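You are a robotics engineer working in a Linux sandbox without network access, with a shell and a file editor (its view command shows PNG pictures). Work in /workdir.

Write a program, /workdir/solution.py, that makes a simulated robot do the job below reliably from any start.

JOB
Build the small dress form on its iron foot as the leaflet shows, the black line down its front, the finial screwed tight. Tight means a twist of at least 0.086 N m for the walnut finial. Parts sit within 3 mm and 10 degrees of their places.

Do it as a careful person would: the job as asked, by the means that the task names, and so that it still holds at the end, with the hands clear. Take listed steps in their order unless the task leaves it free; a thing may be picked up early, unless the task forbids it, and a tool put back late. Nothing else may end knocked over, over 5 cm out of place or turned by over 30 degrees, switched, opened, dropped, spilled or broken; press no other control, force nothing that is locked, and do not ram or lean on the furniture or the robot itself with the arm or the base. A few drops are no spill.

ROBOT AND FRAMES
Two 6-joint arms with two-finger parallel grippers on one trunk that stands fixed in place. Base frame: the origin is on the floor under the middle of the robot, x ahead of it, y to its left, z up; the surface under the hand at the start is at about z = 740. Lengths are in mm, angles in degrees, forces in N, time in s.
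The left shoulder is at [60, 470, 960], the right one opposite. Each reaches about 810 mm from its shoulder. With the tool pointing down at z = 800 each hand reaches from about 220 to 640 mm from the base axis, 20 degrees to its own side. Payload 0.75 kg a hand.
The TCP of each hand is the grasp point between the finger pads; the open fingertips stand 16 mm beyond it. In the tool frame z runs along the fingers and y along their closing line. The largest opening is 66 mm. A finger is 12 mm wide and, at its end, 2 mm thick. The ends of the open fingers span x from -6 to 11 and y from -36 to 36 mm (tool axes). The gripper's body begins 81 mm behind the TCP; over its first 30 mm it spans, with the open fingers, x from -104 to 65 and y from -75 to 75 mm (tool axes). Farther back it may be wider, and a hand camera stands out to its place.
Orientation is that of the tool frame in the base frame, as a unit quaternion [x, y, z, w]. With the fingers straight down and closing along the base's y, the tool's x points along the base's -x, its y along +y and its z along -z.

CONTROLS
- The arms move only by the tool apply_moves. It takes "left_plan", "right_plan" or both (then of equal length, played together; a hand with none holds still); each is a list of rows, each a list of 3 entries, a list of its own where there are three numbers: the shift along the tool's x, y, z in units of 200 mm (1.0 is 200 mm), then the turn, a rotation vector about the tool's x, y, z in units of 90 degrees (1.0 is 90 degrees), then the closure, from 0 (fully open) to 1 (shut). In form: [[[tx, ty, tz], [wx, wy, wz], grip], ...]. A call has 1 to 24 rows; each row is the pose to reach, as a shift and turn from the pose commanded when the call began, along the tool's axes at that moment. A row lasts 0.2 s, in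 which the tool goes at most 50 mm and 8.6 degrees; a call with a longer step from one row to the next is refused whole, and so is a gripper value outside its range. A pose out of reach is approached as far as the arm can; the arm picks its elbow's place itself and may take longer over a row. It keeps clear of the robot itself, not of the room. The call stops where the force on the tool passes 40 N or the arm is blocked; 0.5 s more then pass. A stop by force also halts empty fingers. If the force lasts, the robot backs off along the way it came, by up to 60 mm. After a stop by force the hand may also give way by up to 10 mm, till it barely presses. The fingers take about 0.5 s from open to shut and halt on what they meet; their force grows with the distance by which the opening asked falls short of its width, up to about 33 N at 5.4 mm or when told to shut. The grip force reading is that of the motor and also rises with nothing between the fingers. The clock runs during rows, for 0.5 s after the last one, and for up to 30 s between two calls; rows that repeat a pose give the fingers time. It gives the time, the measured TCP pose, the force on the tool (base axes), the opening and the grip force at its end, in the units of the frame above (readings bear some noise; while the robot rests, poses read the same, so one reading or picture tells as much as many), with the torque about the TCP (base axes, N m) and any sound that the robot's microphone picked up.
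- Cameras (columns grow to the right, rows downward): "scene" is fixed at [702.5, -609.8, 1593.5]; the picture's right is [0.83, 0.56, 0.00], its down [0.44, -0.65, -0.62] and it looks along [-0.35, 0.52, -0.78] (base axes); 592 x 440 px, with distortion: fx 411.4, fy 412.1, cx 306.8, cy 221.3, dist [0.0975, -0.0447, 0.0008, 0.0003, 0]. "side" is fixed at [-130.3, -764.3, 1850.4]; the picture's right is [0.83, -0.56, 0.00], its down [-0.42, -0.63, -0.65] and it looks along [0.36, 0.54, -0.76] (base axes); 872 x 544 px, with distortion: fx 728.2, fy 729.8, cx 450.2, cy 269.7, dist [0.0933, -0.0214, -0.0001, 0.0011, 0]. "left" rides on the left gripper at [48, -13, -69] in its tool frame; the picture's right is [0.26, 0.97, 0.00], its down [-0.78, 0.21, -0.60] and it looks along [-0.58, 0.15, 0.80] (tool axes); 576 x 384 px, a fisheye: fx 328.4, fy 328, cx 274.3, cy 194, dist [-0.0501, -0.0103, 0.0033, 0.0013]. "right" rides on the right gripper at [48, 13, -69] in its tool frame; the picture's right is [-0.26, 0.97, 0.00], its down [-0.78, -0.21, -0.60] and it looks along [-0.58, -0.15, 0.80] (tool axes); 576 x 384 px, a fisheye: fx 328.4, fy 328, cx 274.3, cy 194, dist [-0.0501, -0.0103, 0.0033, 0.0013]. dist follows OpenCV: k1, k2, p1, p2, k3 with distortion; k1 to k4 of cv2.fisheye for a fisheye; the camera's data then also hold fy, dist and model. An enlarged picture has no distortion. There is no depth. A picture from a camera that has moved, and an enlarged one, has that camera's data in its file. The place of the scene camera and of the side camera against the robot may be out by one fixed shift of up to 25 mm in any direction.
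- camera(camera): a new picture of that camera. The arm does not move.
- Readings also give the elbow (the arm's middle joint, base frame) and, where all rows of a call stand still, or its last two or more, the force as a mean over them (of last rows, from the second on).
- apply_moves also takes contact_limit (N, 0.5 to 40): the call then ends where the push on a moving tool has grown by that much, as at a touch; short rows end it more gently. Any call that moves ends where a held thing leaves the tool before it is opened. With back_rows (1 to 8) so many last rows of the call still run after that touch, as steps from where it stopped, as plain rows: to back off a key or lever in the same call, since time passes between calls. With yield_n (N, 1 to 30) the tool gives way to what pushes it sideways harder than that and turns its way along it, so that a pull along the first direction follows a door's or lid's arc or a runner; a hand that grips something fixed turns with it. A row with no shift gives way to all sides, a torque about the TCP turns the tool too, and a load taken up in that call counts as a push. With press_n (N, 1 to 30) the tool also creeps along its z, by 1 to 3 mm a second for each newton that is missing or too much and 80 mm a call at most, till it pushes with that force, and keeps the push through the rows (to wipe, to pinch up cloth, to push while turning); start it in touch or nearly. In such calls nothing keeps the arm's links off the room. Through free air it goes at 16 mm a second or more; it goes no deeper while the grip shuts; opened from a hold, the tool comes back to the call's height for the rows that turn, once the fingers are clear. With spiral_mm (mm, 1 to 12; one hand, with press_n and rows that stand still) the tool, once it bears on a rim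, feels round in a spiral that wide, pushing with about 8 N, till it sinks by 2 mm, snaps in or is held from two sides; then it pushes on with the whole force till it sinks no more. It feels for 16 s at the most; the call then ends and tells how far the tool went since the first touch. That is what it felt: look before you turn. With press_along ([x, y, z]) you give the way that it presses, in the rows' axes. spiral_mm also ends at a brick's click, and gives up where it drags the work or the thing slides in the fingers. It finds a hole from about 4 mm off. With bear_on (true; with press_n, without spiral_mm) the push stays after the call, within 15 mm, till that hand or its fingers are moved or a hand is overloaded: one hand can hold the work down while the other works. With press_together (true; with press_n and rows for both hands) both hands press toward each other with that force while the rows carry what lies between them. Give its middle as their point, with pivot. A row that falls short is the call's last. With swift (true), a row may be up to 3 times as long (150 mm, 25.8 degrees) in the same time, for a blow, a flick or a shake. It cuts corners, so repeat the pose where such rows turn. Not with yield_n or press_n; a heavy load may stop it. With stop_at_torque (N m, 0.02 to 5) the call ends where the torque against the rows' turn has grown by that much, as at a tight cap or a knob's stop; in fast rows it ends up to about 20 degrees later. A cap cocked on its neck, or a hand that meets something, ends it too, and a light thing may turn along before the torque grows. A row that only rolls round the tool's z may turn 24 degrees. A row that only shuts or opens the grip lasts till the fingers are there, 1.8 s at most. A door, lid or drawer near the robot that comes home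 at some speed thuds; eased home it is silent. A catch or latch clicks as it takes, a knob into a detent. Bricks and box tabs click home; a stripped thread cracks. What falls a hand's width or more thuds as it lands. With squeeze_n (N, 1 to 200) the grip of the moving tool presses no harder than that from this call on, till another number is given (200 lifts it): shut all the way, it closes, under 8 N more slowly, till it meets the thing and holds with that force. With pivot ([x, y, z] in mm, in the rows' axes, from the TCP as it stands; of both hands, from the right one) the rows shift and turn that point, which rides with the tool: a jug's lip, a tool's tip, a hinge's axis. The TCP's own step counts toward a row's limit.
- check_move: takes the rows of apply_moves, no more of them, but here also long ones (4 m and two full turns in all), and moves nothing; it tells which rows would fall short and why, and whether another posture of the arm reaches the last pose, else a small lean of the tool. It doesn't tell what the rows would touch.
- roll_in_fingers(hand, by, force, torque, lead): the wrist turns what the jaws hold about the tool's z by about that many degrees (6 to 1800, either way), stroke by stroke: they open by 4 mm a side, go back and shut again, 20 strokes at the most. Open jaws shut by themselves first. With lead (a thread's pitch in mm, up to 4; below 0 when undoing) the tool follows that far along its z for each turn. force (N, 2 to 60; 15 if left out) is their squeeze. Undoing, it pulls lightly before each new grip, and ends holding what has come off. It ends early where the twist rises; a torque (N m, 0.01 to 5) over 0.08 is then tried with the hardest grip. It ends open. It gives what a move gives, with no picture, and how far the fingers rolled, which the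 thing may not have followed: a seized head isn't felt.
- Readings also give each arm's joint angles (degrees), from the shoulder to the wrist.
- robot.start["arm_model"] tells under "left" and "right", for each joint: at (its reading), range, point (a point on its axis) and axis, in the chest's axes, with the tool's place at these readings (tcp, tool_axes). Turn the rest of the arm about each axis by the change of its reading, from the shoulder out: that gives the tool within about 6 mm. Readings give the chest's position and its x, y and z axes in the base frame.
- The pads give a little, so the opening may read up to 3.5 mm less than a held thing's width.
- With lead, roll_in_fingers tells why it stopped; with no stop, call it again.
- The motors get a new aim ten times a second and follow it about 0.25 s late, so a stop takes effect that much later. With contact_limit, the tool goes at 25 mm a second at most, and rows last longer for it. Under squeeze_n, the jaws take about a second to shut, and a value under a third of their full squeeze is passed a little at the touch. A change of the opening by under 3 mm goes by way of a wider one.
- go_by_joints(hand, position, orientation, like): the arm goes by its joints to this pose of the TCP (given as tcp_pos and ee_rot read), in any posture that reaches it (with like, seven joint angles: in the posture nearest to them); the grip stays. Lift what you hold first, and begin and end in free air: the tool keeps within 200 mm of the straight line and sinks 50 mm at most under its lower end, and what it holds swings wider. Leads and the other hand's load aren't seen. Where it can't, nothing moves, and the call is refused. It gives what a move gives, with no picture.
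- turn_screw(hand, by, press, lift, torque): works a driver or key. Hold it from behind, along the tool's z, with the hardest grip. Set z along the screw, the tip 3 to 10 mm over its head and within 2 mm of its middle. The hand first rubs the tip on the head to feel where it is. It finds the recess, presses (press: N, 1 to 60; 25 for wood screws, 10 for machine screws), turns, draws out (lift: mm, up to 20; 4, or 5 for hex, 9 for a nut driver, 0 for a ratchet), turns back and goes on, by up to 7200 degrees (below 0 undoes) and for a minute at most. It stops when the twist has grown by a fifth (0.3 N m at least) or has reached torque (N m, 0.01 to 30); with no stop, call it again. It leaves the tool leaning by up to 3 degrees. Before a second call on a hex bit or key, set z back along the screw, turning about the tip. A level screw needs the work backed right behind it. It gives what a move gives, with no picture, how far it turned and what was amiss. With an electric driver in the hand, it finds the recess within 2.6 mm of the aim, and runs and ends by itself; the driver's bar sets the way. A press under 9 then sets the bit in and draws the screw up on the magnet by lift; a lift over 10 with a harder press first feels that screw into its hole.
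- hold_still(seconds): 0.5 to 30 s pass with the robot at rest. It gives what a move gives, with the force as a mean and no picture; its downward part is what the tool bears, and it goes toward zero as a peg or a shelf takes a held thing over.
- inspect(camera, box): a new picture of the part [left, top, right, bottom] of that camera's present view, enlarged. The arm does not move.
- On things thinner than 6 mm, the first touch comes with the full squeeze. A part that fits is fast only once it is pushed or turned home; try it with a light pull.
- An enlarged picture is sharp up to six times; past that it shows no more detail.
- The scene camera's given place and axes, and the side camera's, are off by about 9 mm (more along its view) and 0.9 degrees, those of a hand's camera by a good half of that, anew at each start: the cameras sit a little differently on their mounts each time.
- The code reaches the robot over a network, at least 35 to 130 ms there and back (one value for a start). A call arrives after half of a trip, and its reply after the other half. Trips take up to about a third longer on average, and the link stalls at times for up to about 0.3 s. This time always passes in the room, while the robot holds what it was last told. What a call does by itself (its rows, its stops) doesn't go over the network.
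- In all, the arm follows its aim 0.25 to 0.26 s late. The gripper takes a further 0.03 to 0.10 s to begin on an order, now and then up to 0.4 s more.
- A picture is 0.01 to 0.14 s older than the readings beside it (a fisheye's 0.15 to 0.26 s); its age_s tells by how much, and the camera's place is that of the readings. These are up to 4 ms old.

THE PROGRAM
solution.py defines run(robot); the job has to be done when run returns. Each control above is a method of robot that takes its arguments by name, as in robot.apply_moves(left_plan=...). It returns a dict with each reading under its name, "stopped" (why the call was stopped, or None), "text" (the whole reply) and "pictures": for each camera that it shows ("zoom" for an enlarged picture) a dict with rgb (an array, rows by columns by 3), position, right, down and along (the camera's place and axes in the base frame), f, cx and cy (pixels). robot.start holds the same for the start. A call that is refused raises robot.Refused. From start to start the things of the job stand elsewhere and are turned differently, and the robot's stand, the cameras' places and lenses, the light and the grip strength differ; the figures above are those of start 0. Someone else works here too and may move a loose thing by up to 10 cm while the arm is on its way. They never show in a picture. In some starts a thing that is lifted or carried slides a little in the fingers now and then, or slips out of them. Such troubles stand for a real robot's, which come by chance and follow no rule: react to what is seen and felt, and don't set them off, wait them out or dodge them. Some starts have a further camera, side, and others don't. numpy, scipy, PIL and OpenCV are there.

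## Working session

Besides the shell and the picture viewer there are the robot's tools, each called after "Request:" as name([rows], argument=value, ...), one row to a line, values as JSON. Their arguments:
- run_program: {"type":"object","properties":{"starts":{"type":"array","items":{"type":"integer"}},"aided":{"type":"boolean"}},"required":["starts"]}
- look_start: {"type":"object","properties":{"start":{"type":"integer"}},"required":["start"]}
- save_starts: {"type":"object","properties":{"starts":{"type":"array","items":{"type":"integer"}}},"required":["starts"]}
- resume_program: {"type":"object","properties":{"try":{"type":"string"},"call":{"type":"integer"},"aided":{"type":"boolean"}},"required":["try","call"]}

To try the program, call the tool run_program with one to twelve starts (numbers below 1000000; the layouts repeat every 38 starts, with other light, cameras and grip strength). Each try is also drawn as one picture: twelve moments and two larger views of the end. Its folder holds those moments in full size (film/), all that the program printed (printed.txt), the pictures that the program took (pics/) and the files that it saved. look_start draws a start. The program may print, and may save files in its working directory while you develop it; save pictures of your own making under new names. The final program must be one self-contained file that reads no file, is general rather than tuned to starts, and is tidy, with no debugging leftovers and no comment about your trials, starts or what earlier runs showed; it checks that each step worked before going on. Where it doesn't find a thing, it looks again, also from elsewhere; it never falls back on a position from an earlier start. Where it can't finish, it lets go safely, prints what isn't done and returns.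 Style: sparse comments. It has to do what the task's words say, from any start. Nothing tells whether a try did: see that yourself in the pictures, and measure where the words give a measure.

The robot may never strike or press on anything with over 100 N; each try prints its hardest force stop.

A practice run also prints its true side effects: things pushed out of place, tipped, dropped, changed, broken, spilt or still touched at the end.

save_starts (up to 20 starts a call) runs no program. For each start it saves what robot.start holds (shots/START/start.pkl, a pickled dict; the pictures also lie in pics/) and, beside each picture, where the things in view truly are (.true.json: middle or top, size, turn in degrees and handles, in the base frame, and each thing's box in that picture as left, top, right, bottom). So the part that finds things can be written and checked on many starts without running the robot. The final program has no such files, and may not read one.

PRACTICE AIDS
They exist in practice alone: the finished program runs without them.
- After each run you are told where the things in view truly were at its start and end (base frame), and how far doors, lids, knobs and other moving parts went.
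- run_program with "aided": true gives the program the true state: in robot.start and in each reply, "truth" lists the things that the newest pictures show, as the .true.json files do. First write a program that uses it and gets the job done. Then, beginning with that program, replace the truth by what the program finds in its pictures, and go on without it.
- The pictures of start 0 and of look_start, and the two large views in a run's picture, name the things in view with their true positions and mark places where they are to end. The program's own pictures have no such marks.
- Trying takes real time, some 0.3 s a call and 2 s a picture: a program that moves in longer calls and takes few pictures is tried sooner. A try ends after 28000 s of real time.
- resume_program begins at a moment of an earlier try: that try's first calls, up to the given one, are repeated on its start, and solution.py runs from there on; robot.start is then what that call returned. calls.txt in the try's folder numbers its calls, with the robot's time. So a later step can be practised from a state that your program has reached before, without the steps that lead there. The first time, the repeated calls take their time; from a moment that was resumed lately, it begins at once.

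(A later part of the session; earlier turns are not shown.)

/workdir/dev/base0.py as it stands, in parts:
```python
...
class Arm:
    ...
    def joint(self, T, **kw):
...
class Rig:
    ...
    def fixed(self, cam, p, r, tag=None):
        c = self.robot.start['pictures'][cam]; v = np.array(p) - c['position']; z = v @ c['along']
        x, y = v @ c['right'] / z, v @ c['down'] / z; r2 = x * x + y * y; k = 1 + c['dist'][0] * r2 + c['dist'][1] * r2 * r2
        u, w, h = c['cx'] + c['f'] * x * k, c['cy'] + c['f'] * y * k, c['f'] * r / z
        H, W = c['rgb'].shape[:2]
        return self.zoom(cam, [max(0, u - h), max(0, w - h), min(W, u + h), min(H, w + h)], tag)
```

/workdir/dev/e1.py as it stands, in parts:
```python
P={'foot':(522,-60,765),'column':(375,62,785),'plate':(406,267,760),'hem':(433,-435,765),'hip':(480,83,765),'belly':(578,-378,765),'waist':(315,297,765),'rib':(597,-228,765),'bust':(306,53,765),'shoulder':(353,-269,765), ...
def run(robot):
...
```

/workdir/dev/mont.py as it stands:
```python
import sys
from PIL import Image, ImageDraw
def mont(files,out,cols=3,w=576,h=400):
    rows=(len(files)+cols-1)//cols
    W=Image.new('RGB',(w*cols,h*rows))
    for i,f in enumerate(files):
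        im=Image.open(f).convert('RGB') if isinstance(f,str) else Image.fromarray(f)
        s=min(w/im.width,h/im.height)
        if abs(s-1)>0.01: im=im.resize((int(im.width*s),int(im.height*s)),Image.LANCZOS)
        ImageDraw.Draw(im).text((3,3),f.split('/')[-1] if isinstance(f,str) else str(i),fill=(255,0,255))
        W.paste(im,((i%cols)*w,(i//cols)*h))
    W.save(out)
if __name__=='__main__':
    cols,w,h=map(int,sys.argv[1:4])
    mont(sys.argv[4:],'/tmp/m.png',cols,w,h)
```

View /tmp/m.png

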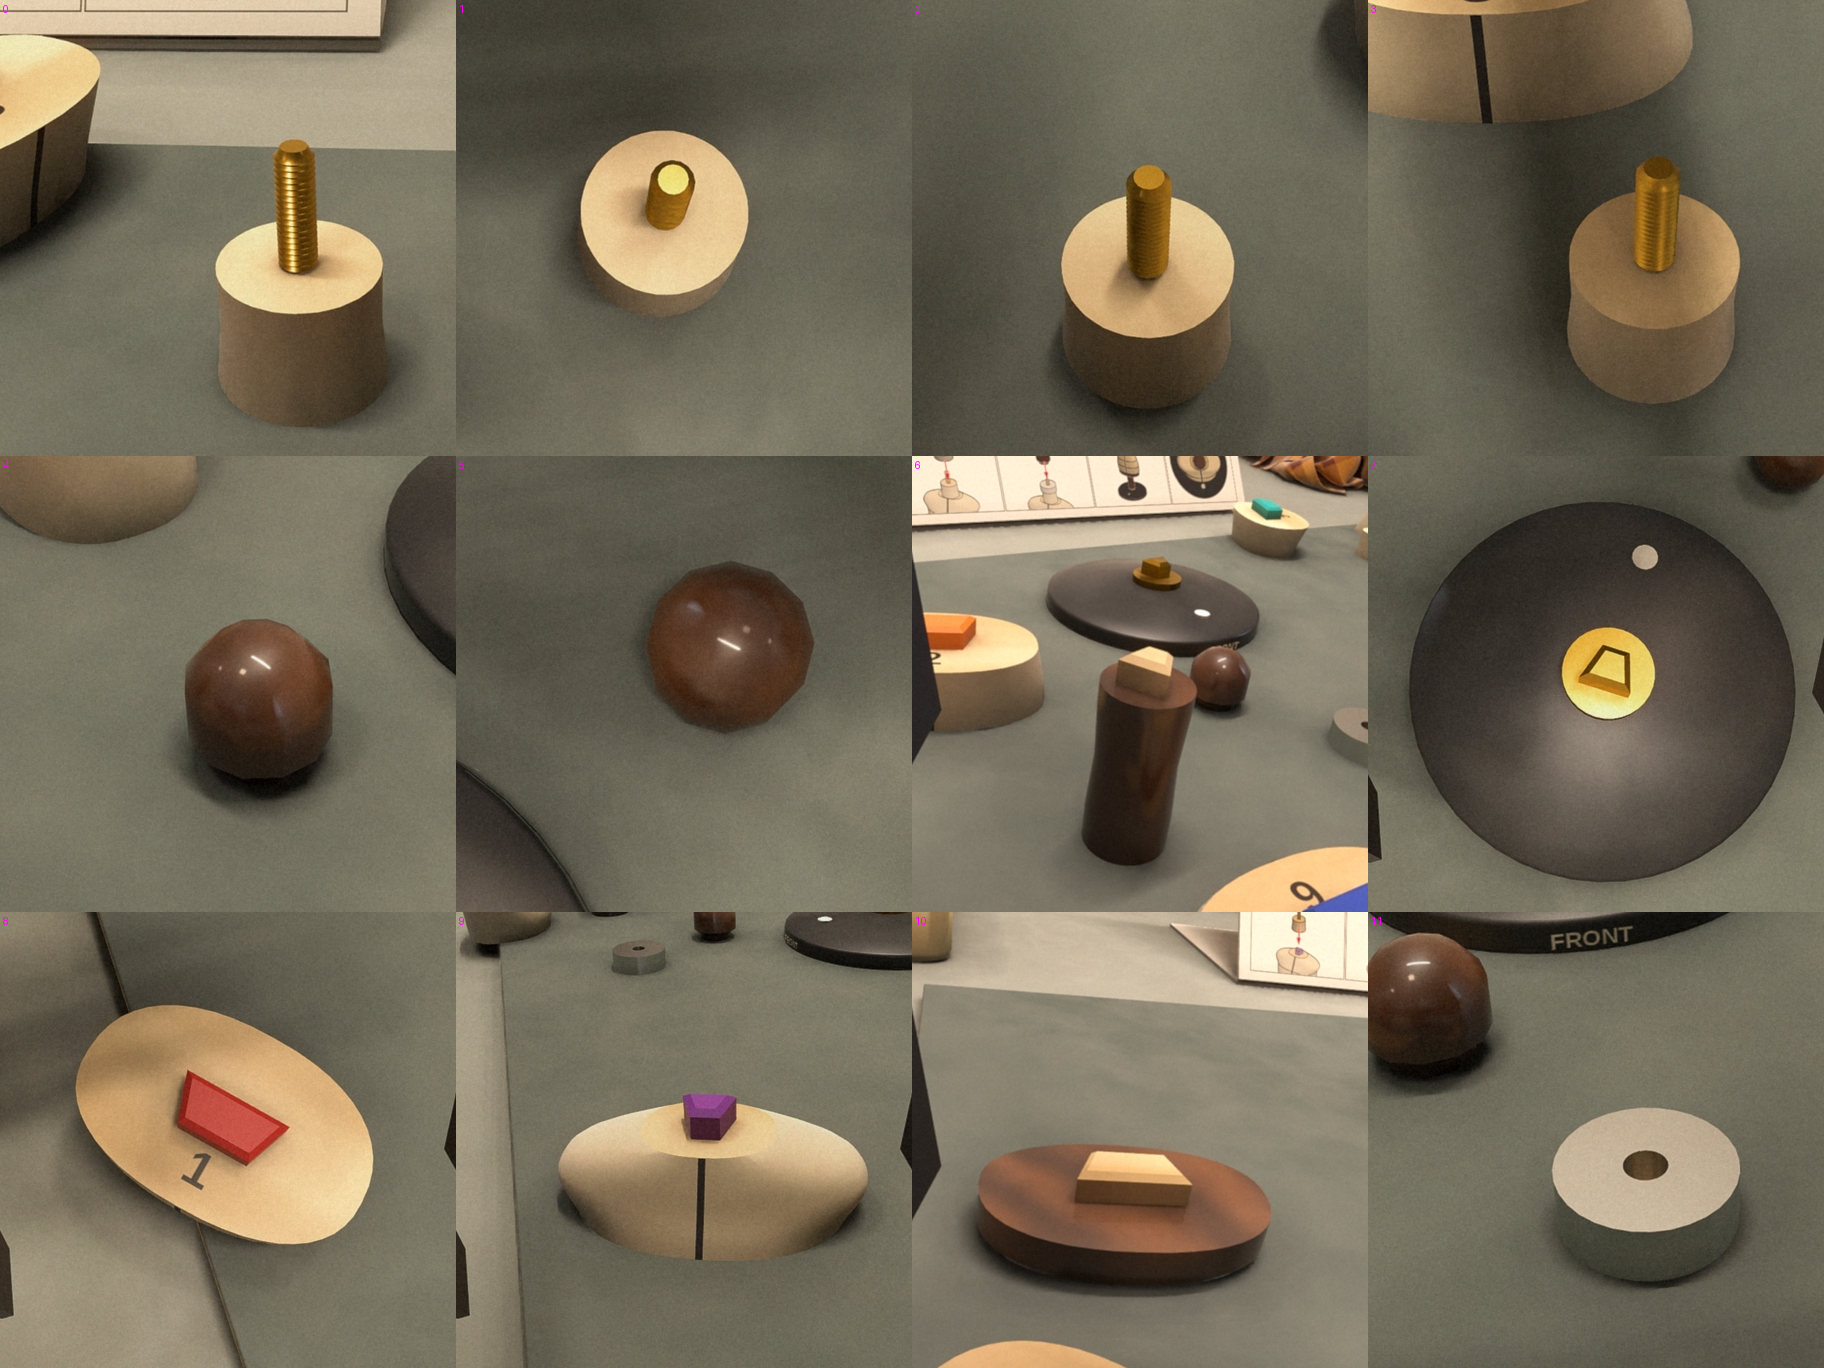

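```bash
mkdir -p /workdir/src && cd /workdir && cat > src/a_geom.py <<'EOF'
"""Builds the dress form: one arm stacks the parts, the other fetches for it and watches each joint."""
import itertools
import math

import cv2
import numpy as np
from scipy.optimize import least_squares, linear_sum_assignment
from scipy.spatial import ConvexHull

cv2.setNumThreads(1)

UP = np.array([0.0, 0.0, 1.0])


# ---------------------------------------------------------------- poses (mm, degrees)

def unit(v):
    v = np.asarray(v, float)
    return v / (np.linalg.norm(v, axis=-1, keepdims=True) + 1e-12)


def norm(v):
    return np.linalg.norm(v, axis=-1)


def wrap(angle):
    return (angle + 180) % 360 - 180


def bearing(v):
    return math.degrees(math.atan2(v[1], v[0]))


def heading(angle):
    return np.array([math.cos(math.radians(angle)), math.sin(math.radians(angle)), 0.0])


def between(a, b):
    return math.degrees(math.acos(np.clip(unit(a) @ unit(b), -1, 1)))


def pose(shift=(0, 0, 0), turn=(0, 0, 0)):
    T = np.eye(4)
    T[:3, :3] = cv2.Rodrigues(np.radians(np.asarray(turn, float)))[0]
    T[:3, 3] = shift
    return T


def spin(angle):
    return pose(turn=(0, 0, angle))


def turn_of(T):
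    R = T[:3, :3]
    s = np.array([R[2, 1] - R[1, 2], R[0, 2] - R[2, 0], R[1, 0] - R[0, 1]]) / 2
    c = (np.trace(R) - 1) / 2
    if c < -0.99:
        return np.degrees(cv2.Rodrigues(np.ascontiguousarray(R))[0].ravel())
    return unit(s) * math.degrees(math.atan2(norm(s), c))


def inv(T):
    U = np.eye(4)
    U[:3, :3] = T[:3, :3].T
    U[:3, 3] = -U[:3, :3] @ T[:3, 3]
    return U


def apply(T, points):
    return np.asarray(points, float) @ T[:3, :3].T + T[:3, 3]


def moved(T, shift, turn=(0, 0, 0)):
    """T shifted, and turned about its own origin, both in the outer axes."""
    U = pose(turn=turn) @ T
    U[:3, 3] = T[:3, 3] + shift
    return U


def raised(T, dz):
    return moved(T, UP * dz)


def placed(T, local, point):
    """T shifted so that its point `local` lies at `point`."""
    return moved(T, np.asarray(point, float) - apply(T, local))


def gap(A, B):
    """Shift and turn that take pose A to pose B, in the outer axes."""
    return B[:3, 3] - A[:3, 3], turn_of(B[:3, :3] @ A[:3, :3].T)


def tilt_of(T):
    return between(T[:3, 2], UP)


def levelled(T, axis=UP):
    """T with the least turn that lays its z along the axis."""
    return moved(T, 0, unit(np.cross(T[:3, 2], axis)) * between(T[:3, 2], axis))


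def yaw_of(T):
    return bearing(levelled(T)[:3, 0])


# ---------------------------------------------------------------- shapes

class Solid:
    """A body lofted through rings of points, or, from a single ring, a flat mark."""

    def __init__(self, rings, crease=28):
        rings = np.asarray(rings, float)
        m, n = rings.shape[:2]
        self.points = rings.reshape(-1, 3)
        at = np.arange(m * n).reshape(m, n)
        nxt = np.roll(rings, -1, 1)
        caps = np.repeat(unit(np.cross(rings, nxt).sum(1))[:, None], n, 1)
        walls = unit(np.cross(nxt[1:] - rings[:-1], rings[1:] - nxt[:-1]))
        first = -caps[:1] if m > 1 else caps
        self.ends = np.stack([np.r_[at, at[:-1]], np.r_[np.roll(at, -1, 1), at[1:]]], -1).reshape(-1, 2)
        self.normals = np.stack([np.r_[first, walls, walls].reshape(-1, 3),
                                 np.r_[walls, caps[-1:], np.roll(walls, 1, 1)].reshape(-1, 3)])
        self.sharp = (self.normals[0] * self.normals[1]).sum(1) < math.cos(math.radians(crease))
        self.flat = m == 1
        self._planes = None
        self._coarse = rings[:, ::max(1, n // 24)].reshape(-1, 3)

    def edges_from(self, eye):
        facing = (self.normals * unit(eye - self.points[self.ends[:, 0]])).sum(2)
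        if self.flat:
            return self.ends[facing[0] > 0.2]
        front = facing > 0
        return self.ends[(front[0] != front[1]) | (self.sharp & front[0])]

    def hides(self, eye, points, grow):
        if self._planes is None:
            self._planes = np.unique(ConvexHull(self._coarse).equations.round(3), axis=0).astype(np.float32)
        normal, offset = self._planes[:, :3], self._planes[:, 3] - np.float32(grow)
        middle = self._coarse.mean(0)
        rays = points - eye
        near = norm(np.cross(middle - eye, unit(rays))) < norm(self._coarse - middle).max() + grow
        room = -(normal @ eye.astype(np.float32) + offset)
        rate = rays[near].astype(np.float32) @ normal.T + np.float32(1e-9)
        t = room / rate
        near[near] = np.where(rate < 0, t, 0).max(1, initial=0) < np.where(rate > 0, t, 1).min(1, initial=1)
        return near


def oval(z, a, b=None, y=0.0, power=2.0, n=72):
    t = np.arange(n) * 2 * np.pi / n
    r = (np.abs(np.cos(t)) ** power + np.abs(np.sin(t)) ** power) ** (-1 / power)
    return np.c_[a * r * np.cos(t), y + (b or a) * r * np.sin(t), np.full(n, float(z))]


def trapezoid(z, back, front, depth, inset=0.0):
    slope = (back - front) / depth / 2
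    side = inset * math.hypot(1, slope)
    b, f, d = back / 2 - side - slope * inset, front / 2 - side + slope * inset, depth / 2 - inset
    return np.array([[-f, -d, z], [f, -d, z], [b, d, z], [-b, d, z]])


# ---------------------------------------------------------------- pictures

class View:
    """An enlarged (pinhole) picture and the pose of its camera."""

    def __init__(self, picture, camera_pose):
        self.rgb = np.ascontiguousarray(picture["rgb"])
        self.f = picture["f"]
        self.centre = np.array([picture["cx"], picture["cy"]])
        self.pose = camera_pose
        self.size = np.array(self.rgb.shape[1::-1])
        self.tone = cv2.GaussianBlur(np.log(self.rgb.astype(np.float32) + 40), (0, 0), 0.9)

    def project(self, in_camera):
        return in_camera[..., :2] / np.maximum(in_camera[..., 2:], 5) * self.f + self.centre

    def pixel(self, points):
        return self.project(apply(inv(self.pose), points))

    def ray(self, pixel):
        xy = (np.asarray(pixel, float) - self.centre) / self.f
        return np.concatenate([xy, np.ones_like(xy[..., :1])], -1) @ self.pose[:3, :3].T

    def ground(self, pixel, z):
        ray = self.ray(pixel)
        return self.pose[:3, 3] + ray * (z - self.pose[2, 3]) / np.minimum(ray[..., 2:], -1e-3)

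    def shows(self, pixels, margin=3):
        return ((pixels > margin) & (pixels < self.size - 1 - margin)).all(-1)

    def find_edges(self, pixels, normals, reach):
        """For each pixel, the offset along its normal to the likeliest edge, and that edge's strength (0 to 1)."""
        steps = np.arange(-int(reach) - 2, int(reach) + 3, dtype=float)
        across = normals[:, ::-1] * [1, -1]
        grid = pixels[:, None] + normals[:, None] * steps[:, None]
        lanes = [cv2.remap(self.tone, (grid + k * across[:, None]).astype(np.float32), None, cv2.INTER_LINEAR,
                           borderMode=cv2.BORDER_REPLICATE) for k in (-2, 0, 2)]
        mean = sum(lanes) / 3
        slope = contrast(mean[:, 2:] - mean[:, :-2]) / 2
        skew = contrast(lanes[2] - lanes[0])[:, 2:-2] / 4
        before, here, after = slope[:, :-2], slope[:, 1:-1], slope[:, 2:]
        clean = np.maximum(here - 1.2 * skew - 0.004, 0)
        strength = clean / (clean + 0.025) * ((here >= before) & (here > after))
        offset = steps[2:-2] + np.clip(0.5 * (after - before) / np.maximum(2 * here - before - after, 1e-6), -1, 1)
        best = (strength * np.exp(-(offset / reach) ** 2)).argmax(1)
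        rows = np.arange(len(best))
        return offset[rows, best], strength[rows, best]


def contrast(change):
    """Size of a change of log colour, in which hue counts for more than brightness."""
    grey = change.mean(-1, keepdims=True)
    return np.sqrt(grey[..., 0] ** 2 + 2.0 * ((change - grey) ** 2).sum(-1))


def outline(view, solids, T, blockers=(), spacing=5.0):
    """Evenly spaced points on the visible edges of solids at pose T (camera frame): points, directions."""
    back = inv(T)
    eye = back[:3, 3]
    points, ways, owner = [], [], []
    for k, solid in enumerate(solids):
        ends = solid.points[solid.edges_from(eye)]
        seen = view.project(apply(T, ends))
        run = np.r_[0, np.cumsum(np.minimum(norm(seen[:, 1] - seen[:, 0]), 2000))]
        at = np.arange(spacing / 2, run[-1], spacing)
        i = np.searchsorted(run, at, "right") - 1
        way = ends[i, 1] - ends[i, 0]
        points.append(ends[i, 0] + way * ((at - run[i]) / (run[i + 1] - run[i]))[:, None])
        ways.append(unit(way))
        owner.append(np.full(len(i), k))
    points, ways, owner = np.concatenate(points), np.concatenate(ways), np.concatenate(owner)
    keep = view.shows(view.project(apply(T, points)))
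    for k, solid in enumerate(solids):
        if not solid.flat:
            test = keep & (owner != k)
            keep[test] = ~solid.hides(eye, points[test], -0.5)
    for solid, B, grow in blockers:
        into = inv(B) @ T
        keep[keep] = ~solid.hides(apply(into, eye), apply(into, points[keep]), grow)
    return points[keep], ways[keep]


def on_screen(view, T, points, ways):
    pixels = view.project(apply(T, points))
    along = unit(view.project(apply(T, points + 0.05 * ways)) - pixels)
    return pixels, along[:, ::-1] * [1, -1]
EOF
cat > dev/shapefit.py <<'EOF'
import sys,pickle,json,os
sys.path.insert(0,'/workdir/src'); sys.path.insert(0,'/workdir/dev')
from a_geom import *
from mont import mont
np.set_printoptions(precision=2,suppress=True,linewidth=170)
TR={'foot':(522,-60,-90),'column':(375,62,30),'plate':(405.5,267,85),'hem':(433,-435,42.6),'hip':(480,83,-113),'belly':(578,-378,178),'waist':(315,297,48),'rib':(597,-228,-24),'bust':(306,53,85),'shoulder':(353,-269,-22),'neck':(551,-305,177),'ring':(373,-58,-175),'finial':(427,-23,56)}
SEC=['hem','hip','belly','waist','rib','bust','shoulder']
Z=np.r_[np.arange(0,144,6),np.arange(144,169,3)]
P0={'a':np.interp(Z,[0,24,48,72,96,120,144,153,159,165,168],[42,44,40,30,31,36,39.5,45,42,29,19]),
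 'b':np.interp(Z,[0,24,48,72,96,120,130,144,156,168],[26.5,28,26,21,22,26,28,25,21,14]),'c':Z*0.,'n':[2.2],'h':[24.],
 'big':[33,22,15,9,1.5,1.5],'small':[16,8,13,9,1.5,1.5],'line':[1.0],
 'plate':[13,42,26.5,42,26.5,2.2,0],'column':[55,13.5,13,12,11.5,12,13,13.],'foot':[7,8.5,11,13.5,15.3,16.5,20,14,38,4,13.5,60],
 'neck':[19,13.5,12.5,12,12,40,3,2,1.5],'ring':[10,14.5,3.5],'finial':[10,12,13,13,12,9.5,6,2,25]}
def key(z,p): return Solid([trapezoid(z,*p[:3]),trapezoid(z+p[3]-p[4],*p[:3]),trapezoid(z+p[3],*p[:3],p[5])])
def build(n,P):
    if n in SEC:
        k=SEC.index(n); I=np.where((Z>=24*k)&(Z<=24*k+24))[0]; z=(Z[I]-24*k)*P['h'][0]/24
        f=P['c'][I]-P['b'][I]; w=P['line'][0]
        out=[Solid([oval(z[j],P['a'][i],P['b'][i],P['c'][i],P['n'][0]) for j,i in enumerate(I)],crease=40),key(z[-1],P['small' if k==6 else 'big'])]
        out.append(Solid([np.r_[np.c_[0*z+w,f-.1,z],np.c_[0*z-w,f-.1,z][::-1]]]))
        if k==6: out.append(Solid([oval(z[-1],P['a'][-1],P['b'][-1],P['c'][-1],P['n'][0])]))
        return out
    p=P[n]
    if n=='plate': return [Solid([oval(0,p[1],p[2],p[6],p[5]),oval(p[0],p[3],p[4],p[6],p[5])]),key(p[0],P['big'])]
    if n=='column': return [Solid([oval(p[0]*i/6,p[1+i],n=48) for i in range(7)]),key(p[0],P['small'])]
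    if n=='foot': return [Solid([oval(0,p[11])]+[oval(z,r) for z,r in zip(p[:6],[p[11],57,48,36,24,14])],crease=70),Solid([oval(p[5],p[7],n=48),oval(p[6],p[7],n=48)]),key(p[6],P['small']),Solid([oval(p[10],p[9],y=-p[8],n=24)])]
    if n=='neck': return [Solid([oval(p[0]*i/3,p[1+i],n=48) for i in range(4)]),Solid([oval(p[0],p[6],n=24),oval(p[5]-p[8],p[6],n=24),oval(p[5],p[7],n=24)],crease=45)]
    if n=='ring': return [Solid([oval(0,p[1],n=48),oval(p[0],p[1],n=48)]),Solid([oval(p[0],p[2],n=24)])]
    if n=='finial': return [Solid([oval(z,r,n=48) for z,r in zip([0,3,7,13,17,21,23.5,p[8]],p[:8])],crease=50)]
def campose(s):
    T=np.eye(4); M=np.c_[s['right'],s['down'],s['along']]; u,_,v=np.linalg.svd(M); T[:3,:3]=u@v; T[:3,3]=s['position']; return T
def bary(view,solids,T,blockers):
    pts,ways=outline(view,solids,T,blockers,4.0)
    if len(pts)==0: return pts,ways,None
    V=np.concatenate([s.points for s in solids]); o=np.cumsum([0]+[len(s.points) for s in solids])
    E=np.concatenate([s.edges_from(inv(T)[:3,3])+o[k] for k,s in enumerate(solids)])
    A,B=V[E[:,0]],V[E[:,1]]; d=B-A
    t=np.clip(((pts[:,None]-A)*d).sum(2)/(d*d).sum(1),0,1); j=norm(pts[:,None]-A-t[...,None]*d).argmin(1)
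    return pts,ways,(E[j,0],E[j,1],t[np.arange(len(j)),j])
def coarse(view,solids,T,R):
    k=3; g=cv2.resize(view.tone,None,fx=1/k,fy=1/k,interpolation=cv2.INTER_AREA)
    gx,gy=cv2.Sobel(g,-1,1,0)/8,cv2.Sobel(g,-1,0,1)/8
    M=[]
    for a in np.arange(8)*np.pi/8:
        c=np.maximum(contrast(gx*np.cos(a)+gy*np.sin(a))-1.2*contrast(-gx*np.sin(a)+gy*np.cos(a)),0).astype(np.float32); M.append(np.pad(cv2.GaussianBlur(cv2.dilate(c/(c+.04),np.ones((3,3))),(0,0),1),R))
    px,nm=on_screen(view,T,*outline(view,solids,T,(),6))
    o=np.round(np.arctan2(nm[:,1],nm[:,0])/np.pi*8).astype(int)%8; q=np.minimum((px/k).astype(int),np.array(g.shape[1::-1])-1)
    S=sum(M[c][y:y+2*R+1,x:x+2*R+1] for c,(x,y) in zip(o,q))
    y,x=np.unravel_index(S.argmax(),S.shape); return np.array([x-R,y-R])*k
def draw(view,items):
    im=view.rgb.copy()
    for px in items:
        for x,y in np.round(px).astype(int): im[y,x]=(0,255,255); im[y+1,x]=(0,255,255)
    return im
if __name__=='__main__':
    S=pickle.load(open('/workdir/runs/004_start0/shots.pkl','rb'))
    V=[View(s,campose(s)) for s in S]
    cam=[s['cam'] if s['cam'] in('scene','side') else i for i,s in enumerate(S)]
    if os.path.exists('/tmp/sf.pkl'): P,O,C=pickle.load(open('/tmp/sf.pkl','rb')); sched=eval(sys.argv[1])
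    else:
        P={k:np.array(v,float) for k,v in P0.items()}
        O={n:pose((x,y,749),(0,0,w)) for n,(x,y,w) in TR.items()}; C={}
        for c in('scene','side'):
            X,U=[],[]
            for s,v in zip(S,V):
                if s['cam']==c:
                    T=inv(v.pose)@O[s['tag']]; d=coarse(v,build(s['tag'],P),T,36); X.append(O[s['tag']][:3,3]); U.append((v.project(T[:3,3])+d-v.centre)/v.f); C0=v.pose
            def f(x):
                q=apply(inv(C0@pose(x[:3],x[3:])),X); return ((q[:,:2]/q[:,2:]-U)*1000).ravel()
            r=least_squares(f,np.zeros(6),loss='cauchy',diff_step=1e-3); print(c,r.x,r.fun); C[c]=C0@pose(r.x[:3],r.x[3:])
        for i,(s,v) in enumerate(zip(S,V)):
            if cam[i]==i:
                T=inv(v.pose)@O[s['tag']]; d=coarse(v,build(s['tag'],P),T,40); C[i]=v.pose@pose(np.r_[-d/v.f*T[2,3],0])
        sched=[(14,0,0),(10,0,0),(10,0,0),(7,0,0),(10,1,0),(8,1,0),(6,1,0),(6,1,0),(4,1,0),(4,1,0),(3,1,0)]
    names=list(TR); keys=list(P); off=dict(zip(keys,np.cumsum([0]+[len(P[k]) for k in keys]))); NP=sum(len(v) for v in P.values())
    oi={n:NP+6*i for i,n in enumerate(names)}; ci={c:NP+78+6*i for i,c in enumerate(C)}; N=NP+78+6*len(C)
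    for reach,shape,multi in sched:
        M={n:build(n,P) for n in names}; D={}
        for n in names:
            V0=np.concatenate([s.points for s in M[n]]); cols=[];ds=[]
            for k in (['a','b','c','n','h','line'] if n in SEC else [n])+['big','small']:
                for j in range(len(P[k])):
                    if k in 'abc' and not 24*SEC.index(n)<=Z[j]<=24*SEC.index(n)+24: continue
                    P[k][j]+=.01; d=(np.concatenate([s.points for s in build(n,P)])-V0)/.01; P[k][j]-=.01; cols.append(off[k]+j); ds.append(d)
            D[n]=(cols,np.stack(ds,-1))
        H=np.zeros((N,N)); g=np.zeros(N); stats=[]; ims=[]
        for i,(s,v) in enumerate(zip(S,V)):
            Ci=inv(C[cam[i]]); items=[]
            near=[n for n in names if n==s['tag'] or ((Ci@O[n])[2,3]>60 and v.shows(v.project((Ci@O[n])[:3,3]),-30))]
            for n in (near if multi and cam[i]==i else [s['tag']]):
                T=Ci@O[n]
                pts,ways,b=bary(v,M[n],T,[(M[m][0],Ci@O[m],1) for m in near if m!=n])
                if len(pts)<10: continue
                px,nm=on_screen(v,T,pts,ways); e,st=v.find_edges(px,nm,reach); items.append(px)
                w=st/(1+(e/(reach/4))**2)**2
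                if n==s['tag']: stats.append(((abs(e)<1)*(st>.1)).mean())
                X=apply(T,pts); G=np.c_[nm,-(nm*X[:,:2]).sum(1)/X[:,2]]*v.f/X[:,2:]; Go=G@T[:3,:3]
                cols,d=D[n]; dP=d[b[0]]*(1-b[2])[:,None,None]+d[b[1]]*b[2][:,None,None]
                J=np.c_[np.einsum('ij,ijk->ik',Go,dP)*shape,Go,np.radians(np.cross(pts,Go)),-G,-np.radians(np.cross(X,G))]
                I=np.r_[cols,oi[n]+np.arange(6),ci[cam[i]]+np.arange(6)]
                H[np.ix_(I,I)]+=J.T@(J*w[:,None]); g[I]+=J.T@(w*e)
            ims.append(draw(v,items))
        x=np.concatenate([P[k] for k in keys]); x0=np.concatenate([P0[k] for k in keys])
        H[range(NP),range(NP)]+=3; g[:NP]+=.3*(x0-x)
        for k in 'abc':
            for j in range(1,len(Z)-2):
                if j in(23,24): continue
                r=np.zeros(N); r[off[k]+j-1:off[k]+j+3]=[1,-3,3,-1]; wt=(10 if j<22 else 1)*shape*(5 if k=='c' else 1)
                H+=wt*np.outer(r,r); g-=wt*r*(r[:NP]@x)
        for n in names:
            Dl=inv(O[n])@pose((*TR[n][:2],749),(0,0,TR[n][2])); W=np.array([30,30,1e5,1e5,1e5,10.]); I=oi[n]+np.arange(6)
            H[I,I]+=W; g[I]+=W*np.r_[Dl[:3,3],turn_of(Dl)]
        for c in C:
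            I=ci[c]+np.arange(6); H[I,I]+=np.array([.05]*3+[.3]*3)*reach
        dx=np.linalg.solve(H,g)
        for k in keys: P[k]+=dx[off[k]:off[k]+len(P[k])]
        for n in names: O[n]=O[n]@pose(dx[oi[n]:oi[n]+3],dx[oi[n]+3:oi[n]+6])
        for c in C: C[c]=C[c]@pose(dx[ci[c]:ci[c]+3],dx[ci[c]+3:ci[c]+6])
        print(reach,np.mean(stats).round(3),flush=True)
    pickle.dump((P,O,C),open('/tmp/sf.pkl','wb'))
    for k in keys: print(k,P[k])
    for n in names: print(n,O[n][:2,3]-TR[n][:2],round(wrap(yaw_of(O[n])-TR[n][2]),1),np.array([st for st,s in zip(stats,S) if s['tag']==n]))
    pickle.dump(ims,open('/tmp/ims.pkl','wb'))
EOF
rm -f /tmp/sf.pkl; time python3 dev/shapefit.py
```

```text
scene [ 1.71 17.02 -2.96 -0.17  0.82 -0.23] [ 0.1  -0.25 -0.18  0.15 -0.84 -0.38  0.16 -0.37  0.4   1.47 -0.3   1.76 -0.14  0.02 -1.36  0.05  2.73  1.67 -1.96  0.21  0.81 -0.08  0.46 -0.34  0.17 -1.23]
side [18.81  4.7  -3.03 -0.29 -0.07  0.13] [  0.45  -0.03  -0.49   0.32  -0.69   0.01   0.2    0.66   1.08  -0.02 -28.72 -22.55   0.05   0.22  -8.55 -33.33   2.15  -0.26  -0.12  -0.53  -2.61 -32.58  -0.02   0.24
  -0.02  -0.48]
14 0.205
10 0.334
10 0.391
7 0.438
10 0.457
8 0.591
6 0.656
6 0.686
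4 0.708
4 0.715
3 0.728
a [41.92 42.84 43.5  43.89 43.89 43.31 42.38 41.27 39.95 38.14 35.85 33.5  31.5  30.1  29.56 29.97 31.04 32.35 33.69 34.98 36.19 37.25 38.04 38.58 39.52 41.25 43.24 44.81
 44.66 42.67 38.02 30.02 18.96]
b [26.48 27.13 27.48 27.8  28.05 27.91 27.42 26.77 26.07 25.07 23.86 22.67 21.78 21.31 21.21 21.37 21.82 22.69 23.88 25.1  26.08 26.64 26.6  25.96 25.19 24.19 23.08 21.98
 20.95 19.63 18.09 16.25 14.56]
c [ 1.18  1.48  1.61  1.63  1.56  1.42  1.21  0.97  0.74  0.53  0.33  0.14 -0.06 -0.29 -0.51 -0.72 -0.97 -1.29 -1.6  -1.81 -1.85 -1.73 -1.5  -1.24 -1.15 -0.34  0.24  0.63
  0.81  0.99  1.13  1.02  0.58]
n [2.32]
h [24.14]
big [31.97 21.79 14.3   9.19  2.1   1.6 ]
small [15.01  7.96 11.07  8.45  1.28  0.76]
line [0.76]
plate [12.85 41.52 25.83 41.93 26.49  2.32  1.02]
column [55.06 13.35 13.31 12.95 12.39 12.66 13.22 13.49]
foot [ 7.05  8.5  11.   13.5  15.3  16.27 20.05 13.55 39.99  4.03 14.43 60.1 ]
neck [19.98 13.52 12.8  12.44 12.53 39.92  2.92  1.99  1.51]
ring [ 9.95 14.52  3.49]
finial [ 9.25 11.56 12.82 12.97 12.22  9.24  6.    2.   25.  ]
foot [ 0.05 -0.59] 0.0 [0.94 0.9  0.84 0.89 0.86 0.89]
column [ 0.39 -0.39] -0.3 [0.81 0.89 0.83 0.85 0.81 0.72 0.84 0.87]
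plate [ 1.79 -0.34] -0.0 [0.83 0.65 0.7  0.81 0.67 0.74 0.72 0.68]
hem [ 0.48 -1.05] 0.1 [0.79 0.71 0.66 0.74 0.61 0.68 0.75 0.73]
hip [-1.51  0.3 ] -0.2 [0.94 0.81 0.66 0.77 0.78 0.77 0.9 ]
belly [-0.41  0.53] -0.2 [0.92 0.17 0.85 0.9  0.69 0.78 0.9  0.64]
waist [-0.1  0.5] -0.0 [0.88 0.78 0.85 0.76 0.8  0.49 0.84 0.86]
rib [0.4  0.78] -0.3 [0.39 0.03 0.45 0.56 0.38 0.51 0.66]
bust [-1.93 -0.14] -0.4 [0.25 0.13 0.7  0.61 0.6  0.56 0.76 0.62]
shoulder [0.71 1.31] -0.5 [0.86 0.24 0.51 0.81 0.86 0.87 0.56 0.78]
neck [-0.36 -0.46] 0.1 [0.95 0.18 0.94 0.94 0.95 0.89 0.95 0.93]
ring [ 0.24 -0.31] 0.0 [0.94 0.84 0.9  0.94 0.91 0.82 0.84 0.92]
finial [ 0.23 -0.14] 0.0 [0.73 0.69 0.63 0.51 0.63 0.58 0.55]
real	0m14.973s
user	0m15.813s
sys	0m0.949s
```

```bash
cd /workdir && python3 - <<'EOF'
import pickle,numpy as np
P,O,C=pickle.load(open('/tmp/sf.pkl','rb'))
P['small']=np.array([15,8,12,9,2,1.6]);pickle.dump((P,O,C),open('/tmp/sf.pkl','wb'))
EOF
sed -i "s/'small':\[16,8,13,9,1.5,1.5\]/'small':[15,8,12,9,2,1.6]/" dev/shapefit.py
python3 dev/shapefit.py "[(12,0,0),(12,0,0),(10,1,1),(8,1,1),(8,1,1),(6,1,1),(6,1,1),(4,1,1),(4,1,1),(3,1,1),(3,1,1)]" | tail -32; python3 -c "
import pickle,sys
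sys.path.insert(0,'dev')
from mont import mont
S=pickle.load(open('runs/004_start0/shots.pkl','rb')); I=pickle.load(open('/tmp/ims.pkl','rb'))
g=lambda n,i:[m for m,s in zip(I,S) if s['tag']==n][i]
c=lambda m:m[::-1,::-1][60:-60,60:-60].copy()
mont([c(g('rib',2)),c(g('rib',4)),c(g('rib',6)),c(g('bust',2)),c(g('bust',5)),c(g('shoulder',2)),c(g('finial',2)),g('rib',1)],'/tmp/m.png',4,456,456)"
```

```text
3 0.808
3 0.806
a [41.89 42.67 43.32 43.79 43.87 43.33 42.42 41.33 40.03 38.18 35.86 33.5  31.52 30.12 29.56 29.98 30.94 31.94 33.07 34.45 35.9  36.98 37.65 38.05 39.32 41.13 43.2  44.69
 44.58 42.8  38.87 31.02 18.96]
b [26.46 27.16 27.6  27.89 28.03 27.84 27.35 26.74 26.07 25.03 23.8  22.66 21.81 21.26 21.06 21.26 21.85 22.75 23.91 25.21 26.35 26.96 26.85 26.05 25.27 24.28 23.11 21.92
 20.78 19.48 18.07 16.3  14.53]
c [ 1.35  1.67  1.81  1.84  1.81  1.67  1.44  1.16  0.85  0.54  0.25  0.01 -0.21 -0.43 -0.62 -0.83 -1.11 -1.53 -2.11 -2.75 -3.29 -3.5  -3.23 -2.46 -1.5  -0.83 -0.14  0.38
  0.69  0.94  1.02  0.9   0.53]
n [2.32]
h [24.03]
big [31.87 21.92 13.93  8.98  1.93  1.74]
small [15.04  7.98 11.03  9.09  1.93  1.76]
line [0.92]
plate [12.99 41.47 25.61 41.83 26.59  2.29  1.39]
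column [54.86 13.31 13.26 12.91 12.34 12.64 13.18 13.5 ]
foot [ 7.22  9.07 12.22 13.5  15.3  16.25 19.99 13.54 39.93  4.05 14.31 60.  ]
neck [20.   13.54 12.81 12.45 12.56 39.95  2.92  1.99  1.56]
ring [ 9.92 14.51  3.49]
finial [ 8.75 11.01 12.69 12.84 12.43  9.4   7.01  1.99 24.98]
foot [ 0.07 -0.8 ] -0.2 [0.97 0.9  0.87 0.96 0.86 0.93]
column [ 0.67 -0.48] -0.1 [0.87 0.88 0.78 0.85 0.88 0.79 0.88 0.94]
plate [ 2.48 -0.61] -0.2 [0.75 0.78 0.87 0.83 0.79 0.83 0.88 0.75]
hem [ 0.4  -1.13] -0.1 [0.83 0.79 0.82 0.77 0.76 0.76 0.83 0.91]
hip [-1.47  0.27] -0.1 [0.89 0.89 0.84 0.85 0.95 0.89 0.89]
belly [-0.7   0.38] -0.2 [0.94 0.17 0.92 0.96 0.96 0.87 0.96 0.94]
waist [0.24 0.49] -0.0 [0.95 0.9  0.92 0.85 0.89 0.59 0.9  0.91]
rib [1.32 1.96] 0.1 [0.69 0.04 0.77 0.61 0.63 0.69 0.7 ]
bust [-3.98 -0.31] -0.5 [0.68 0.66 0.77 0.67 0.66 0.71 0.74 0.75]
shoulder [0.88 1.59] -0.5 [0.92 0.26 0.9  0.86 0.91 0.93 0.63 0.89]
neck [-0.58 -0.62] 0.1 [0.95 0.18 0.95 0.95 0.95 0.89 0.96 0.93]
ring [ 0.37 -0.39] 0.0 [0.93 0.85 0.89 0.93 0.92 0.82 0.84 0.91]
finial [ 0.29 -0.35] -0.0 [0.85 0.75 0.69 0.56 0.68 0.65 0.6 ]
```

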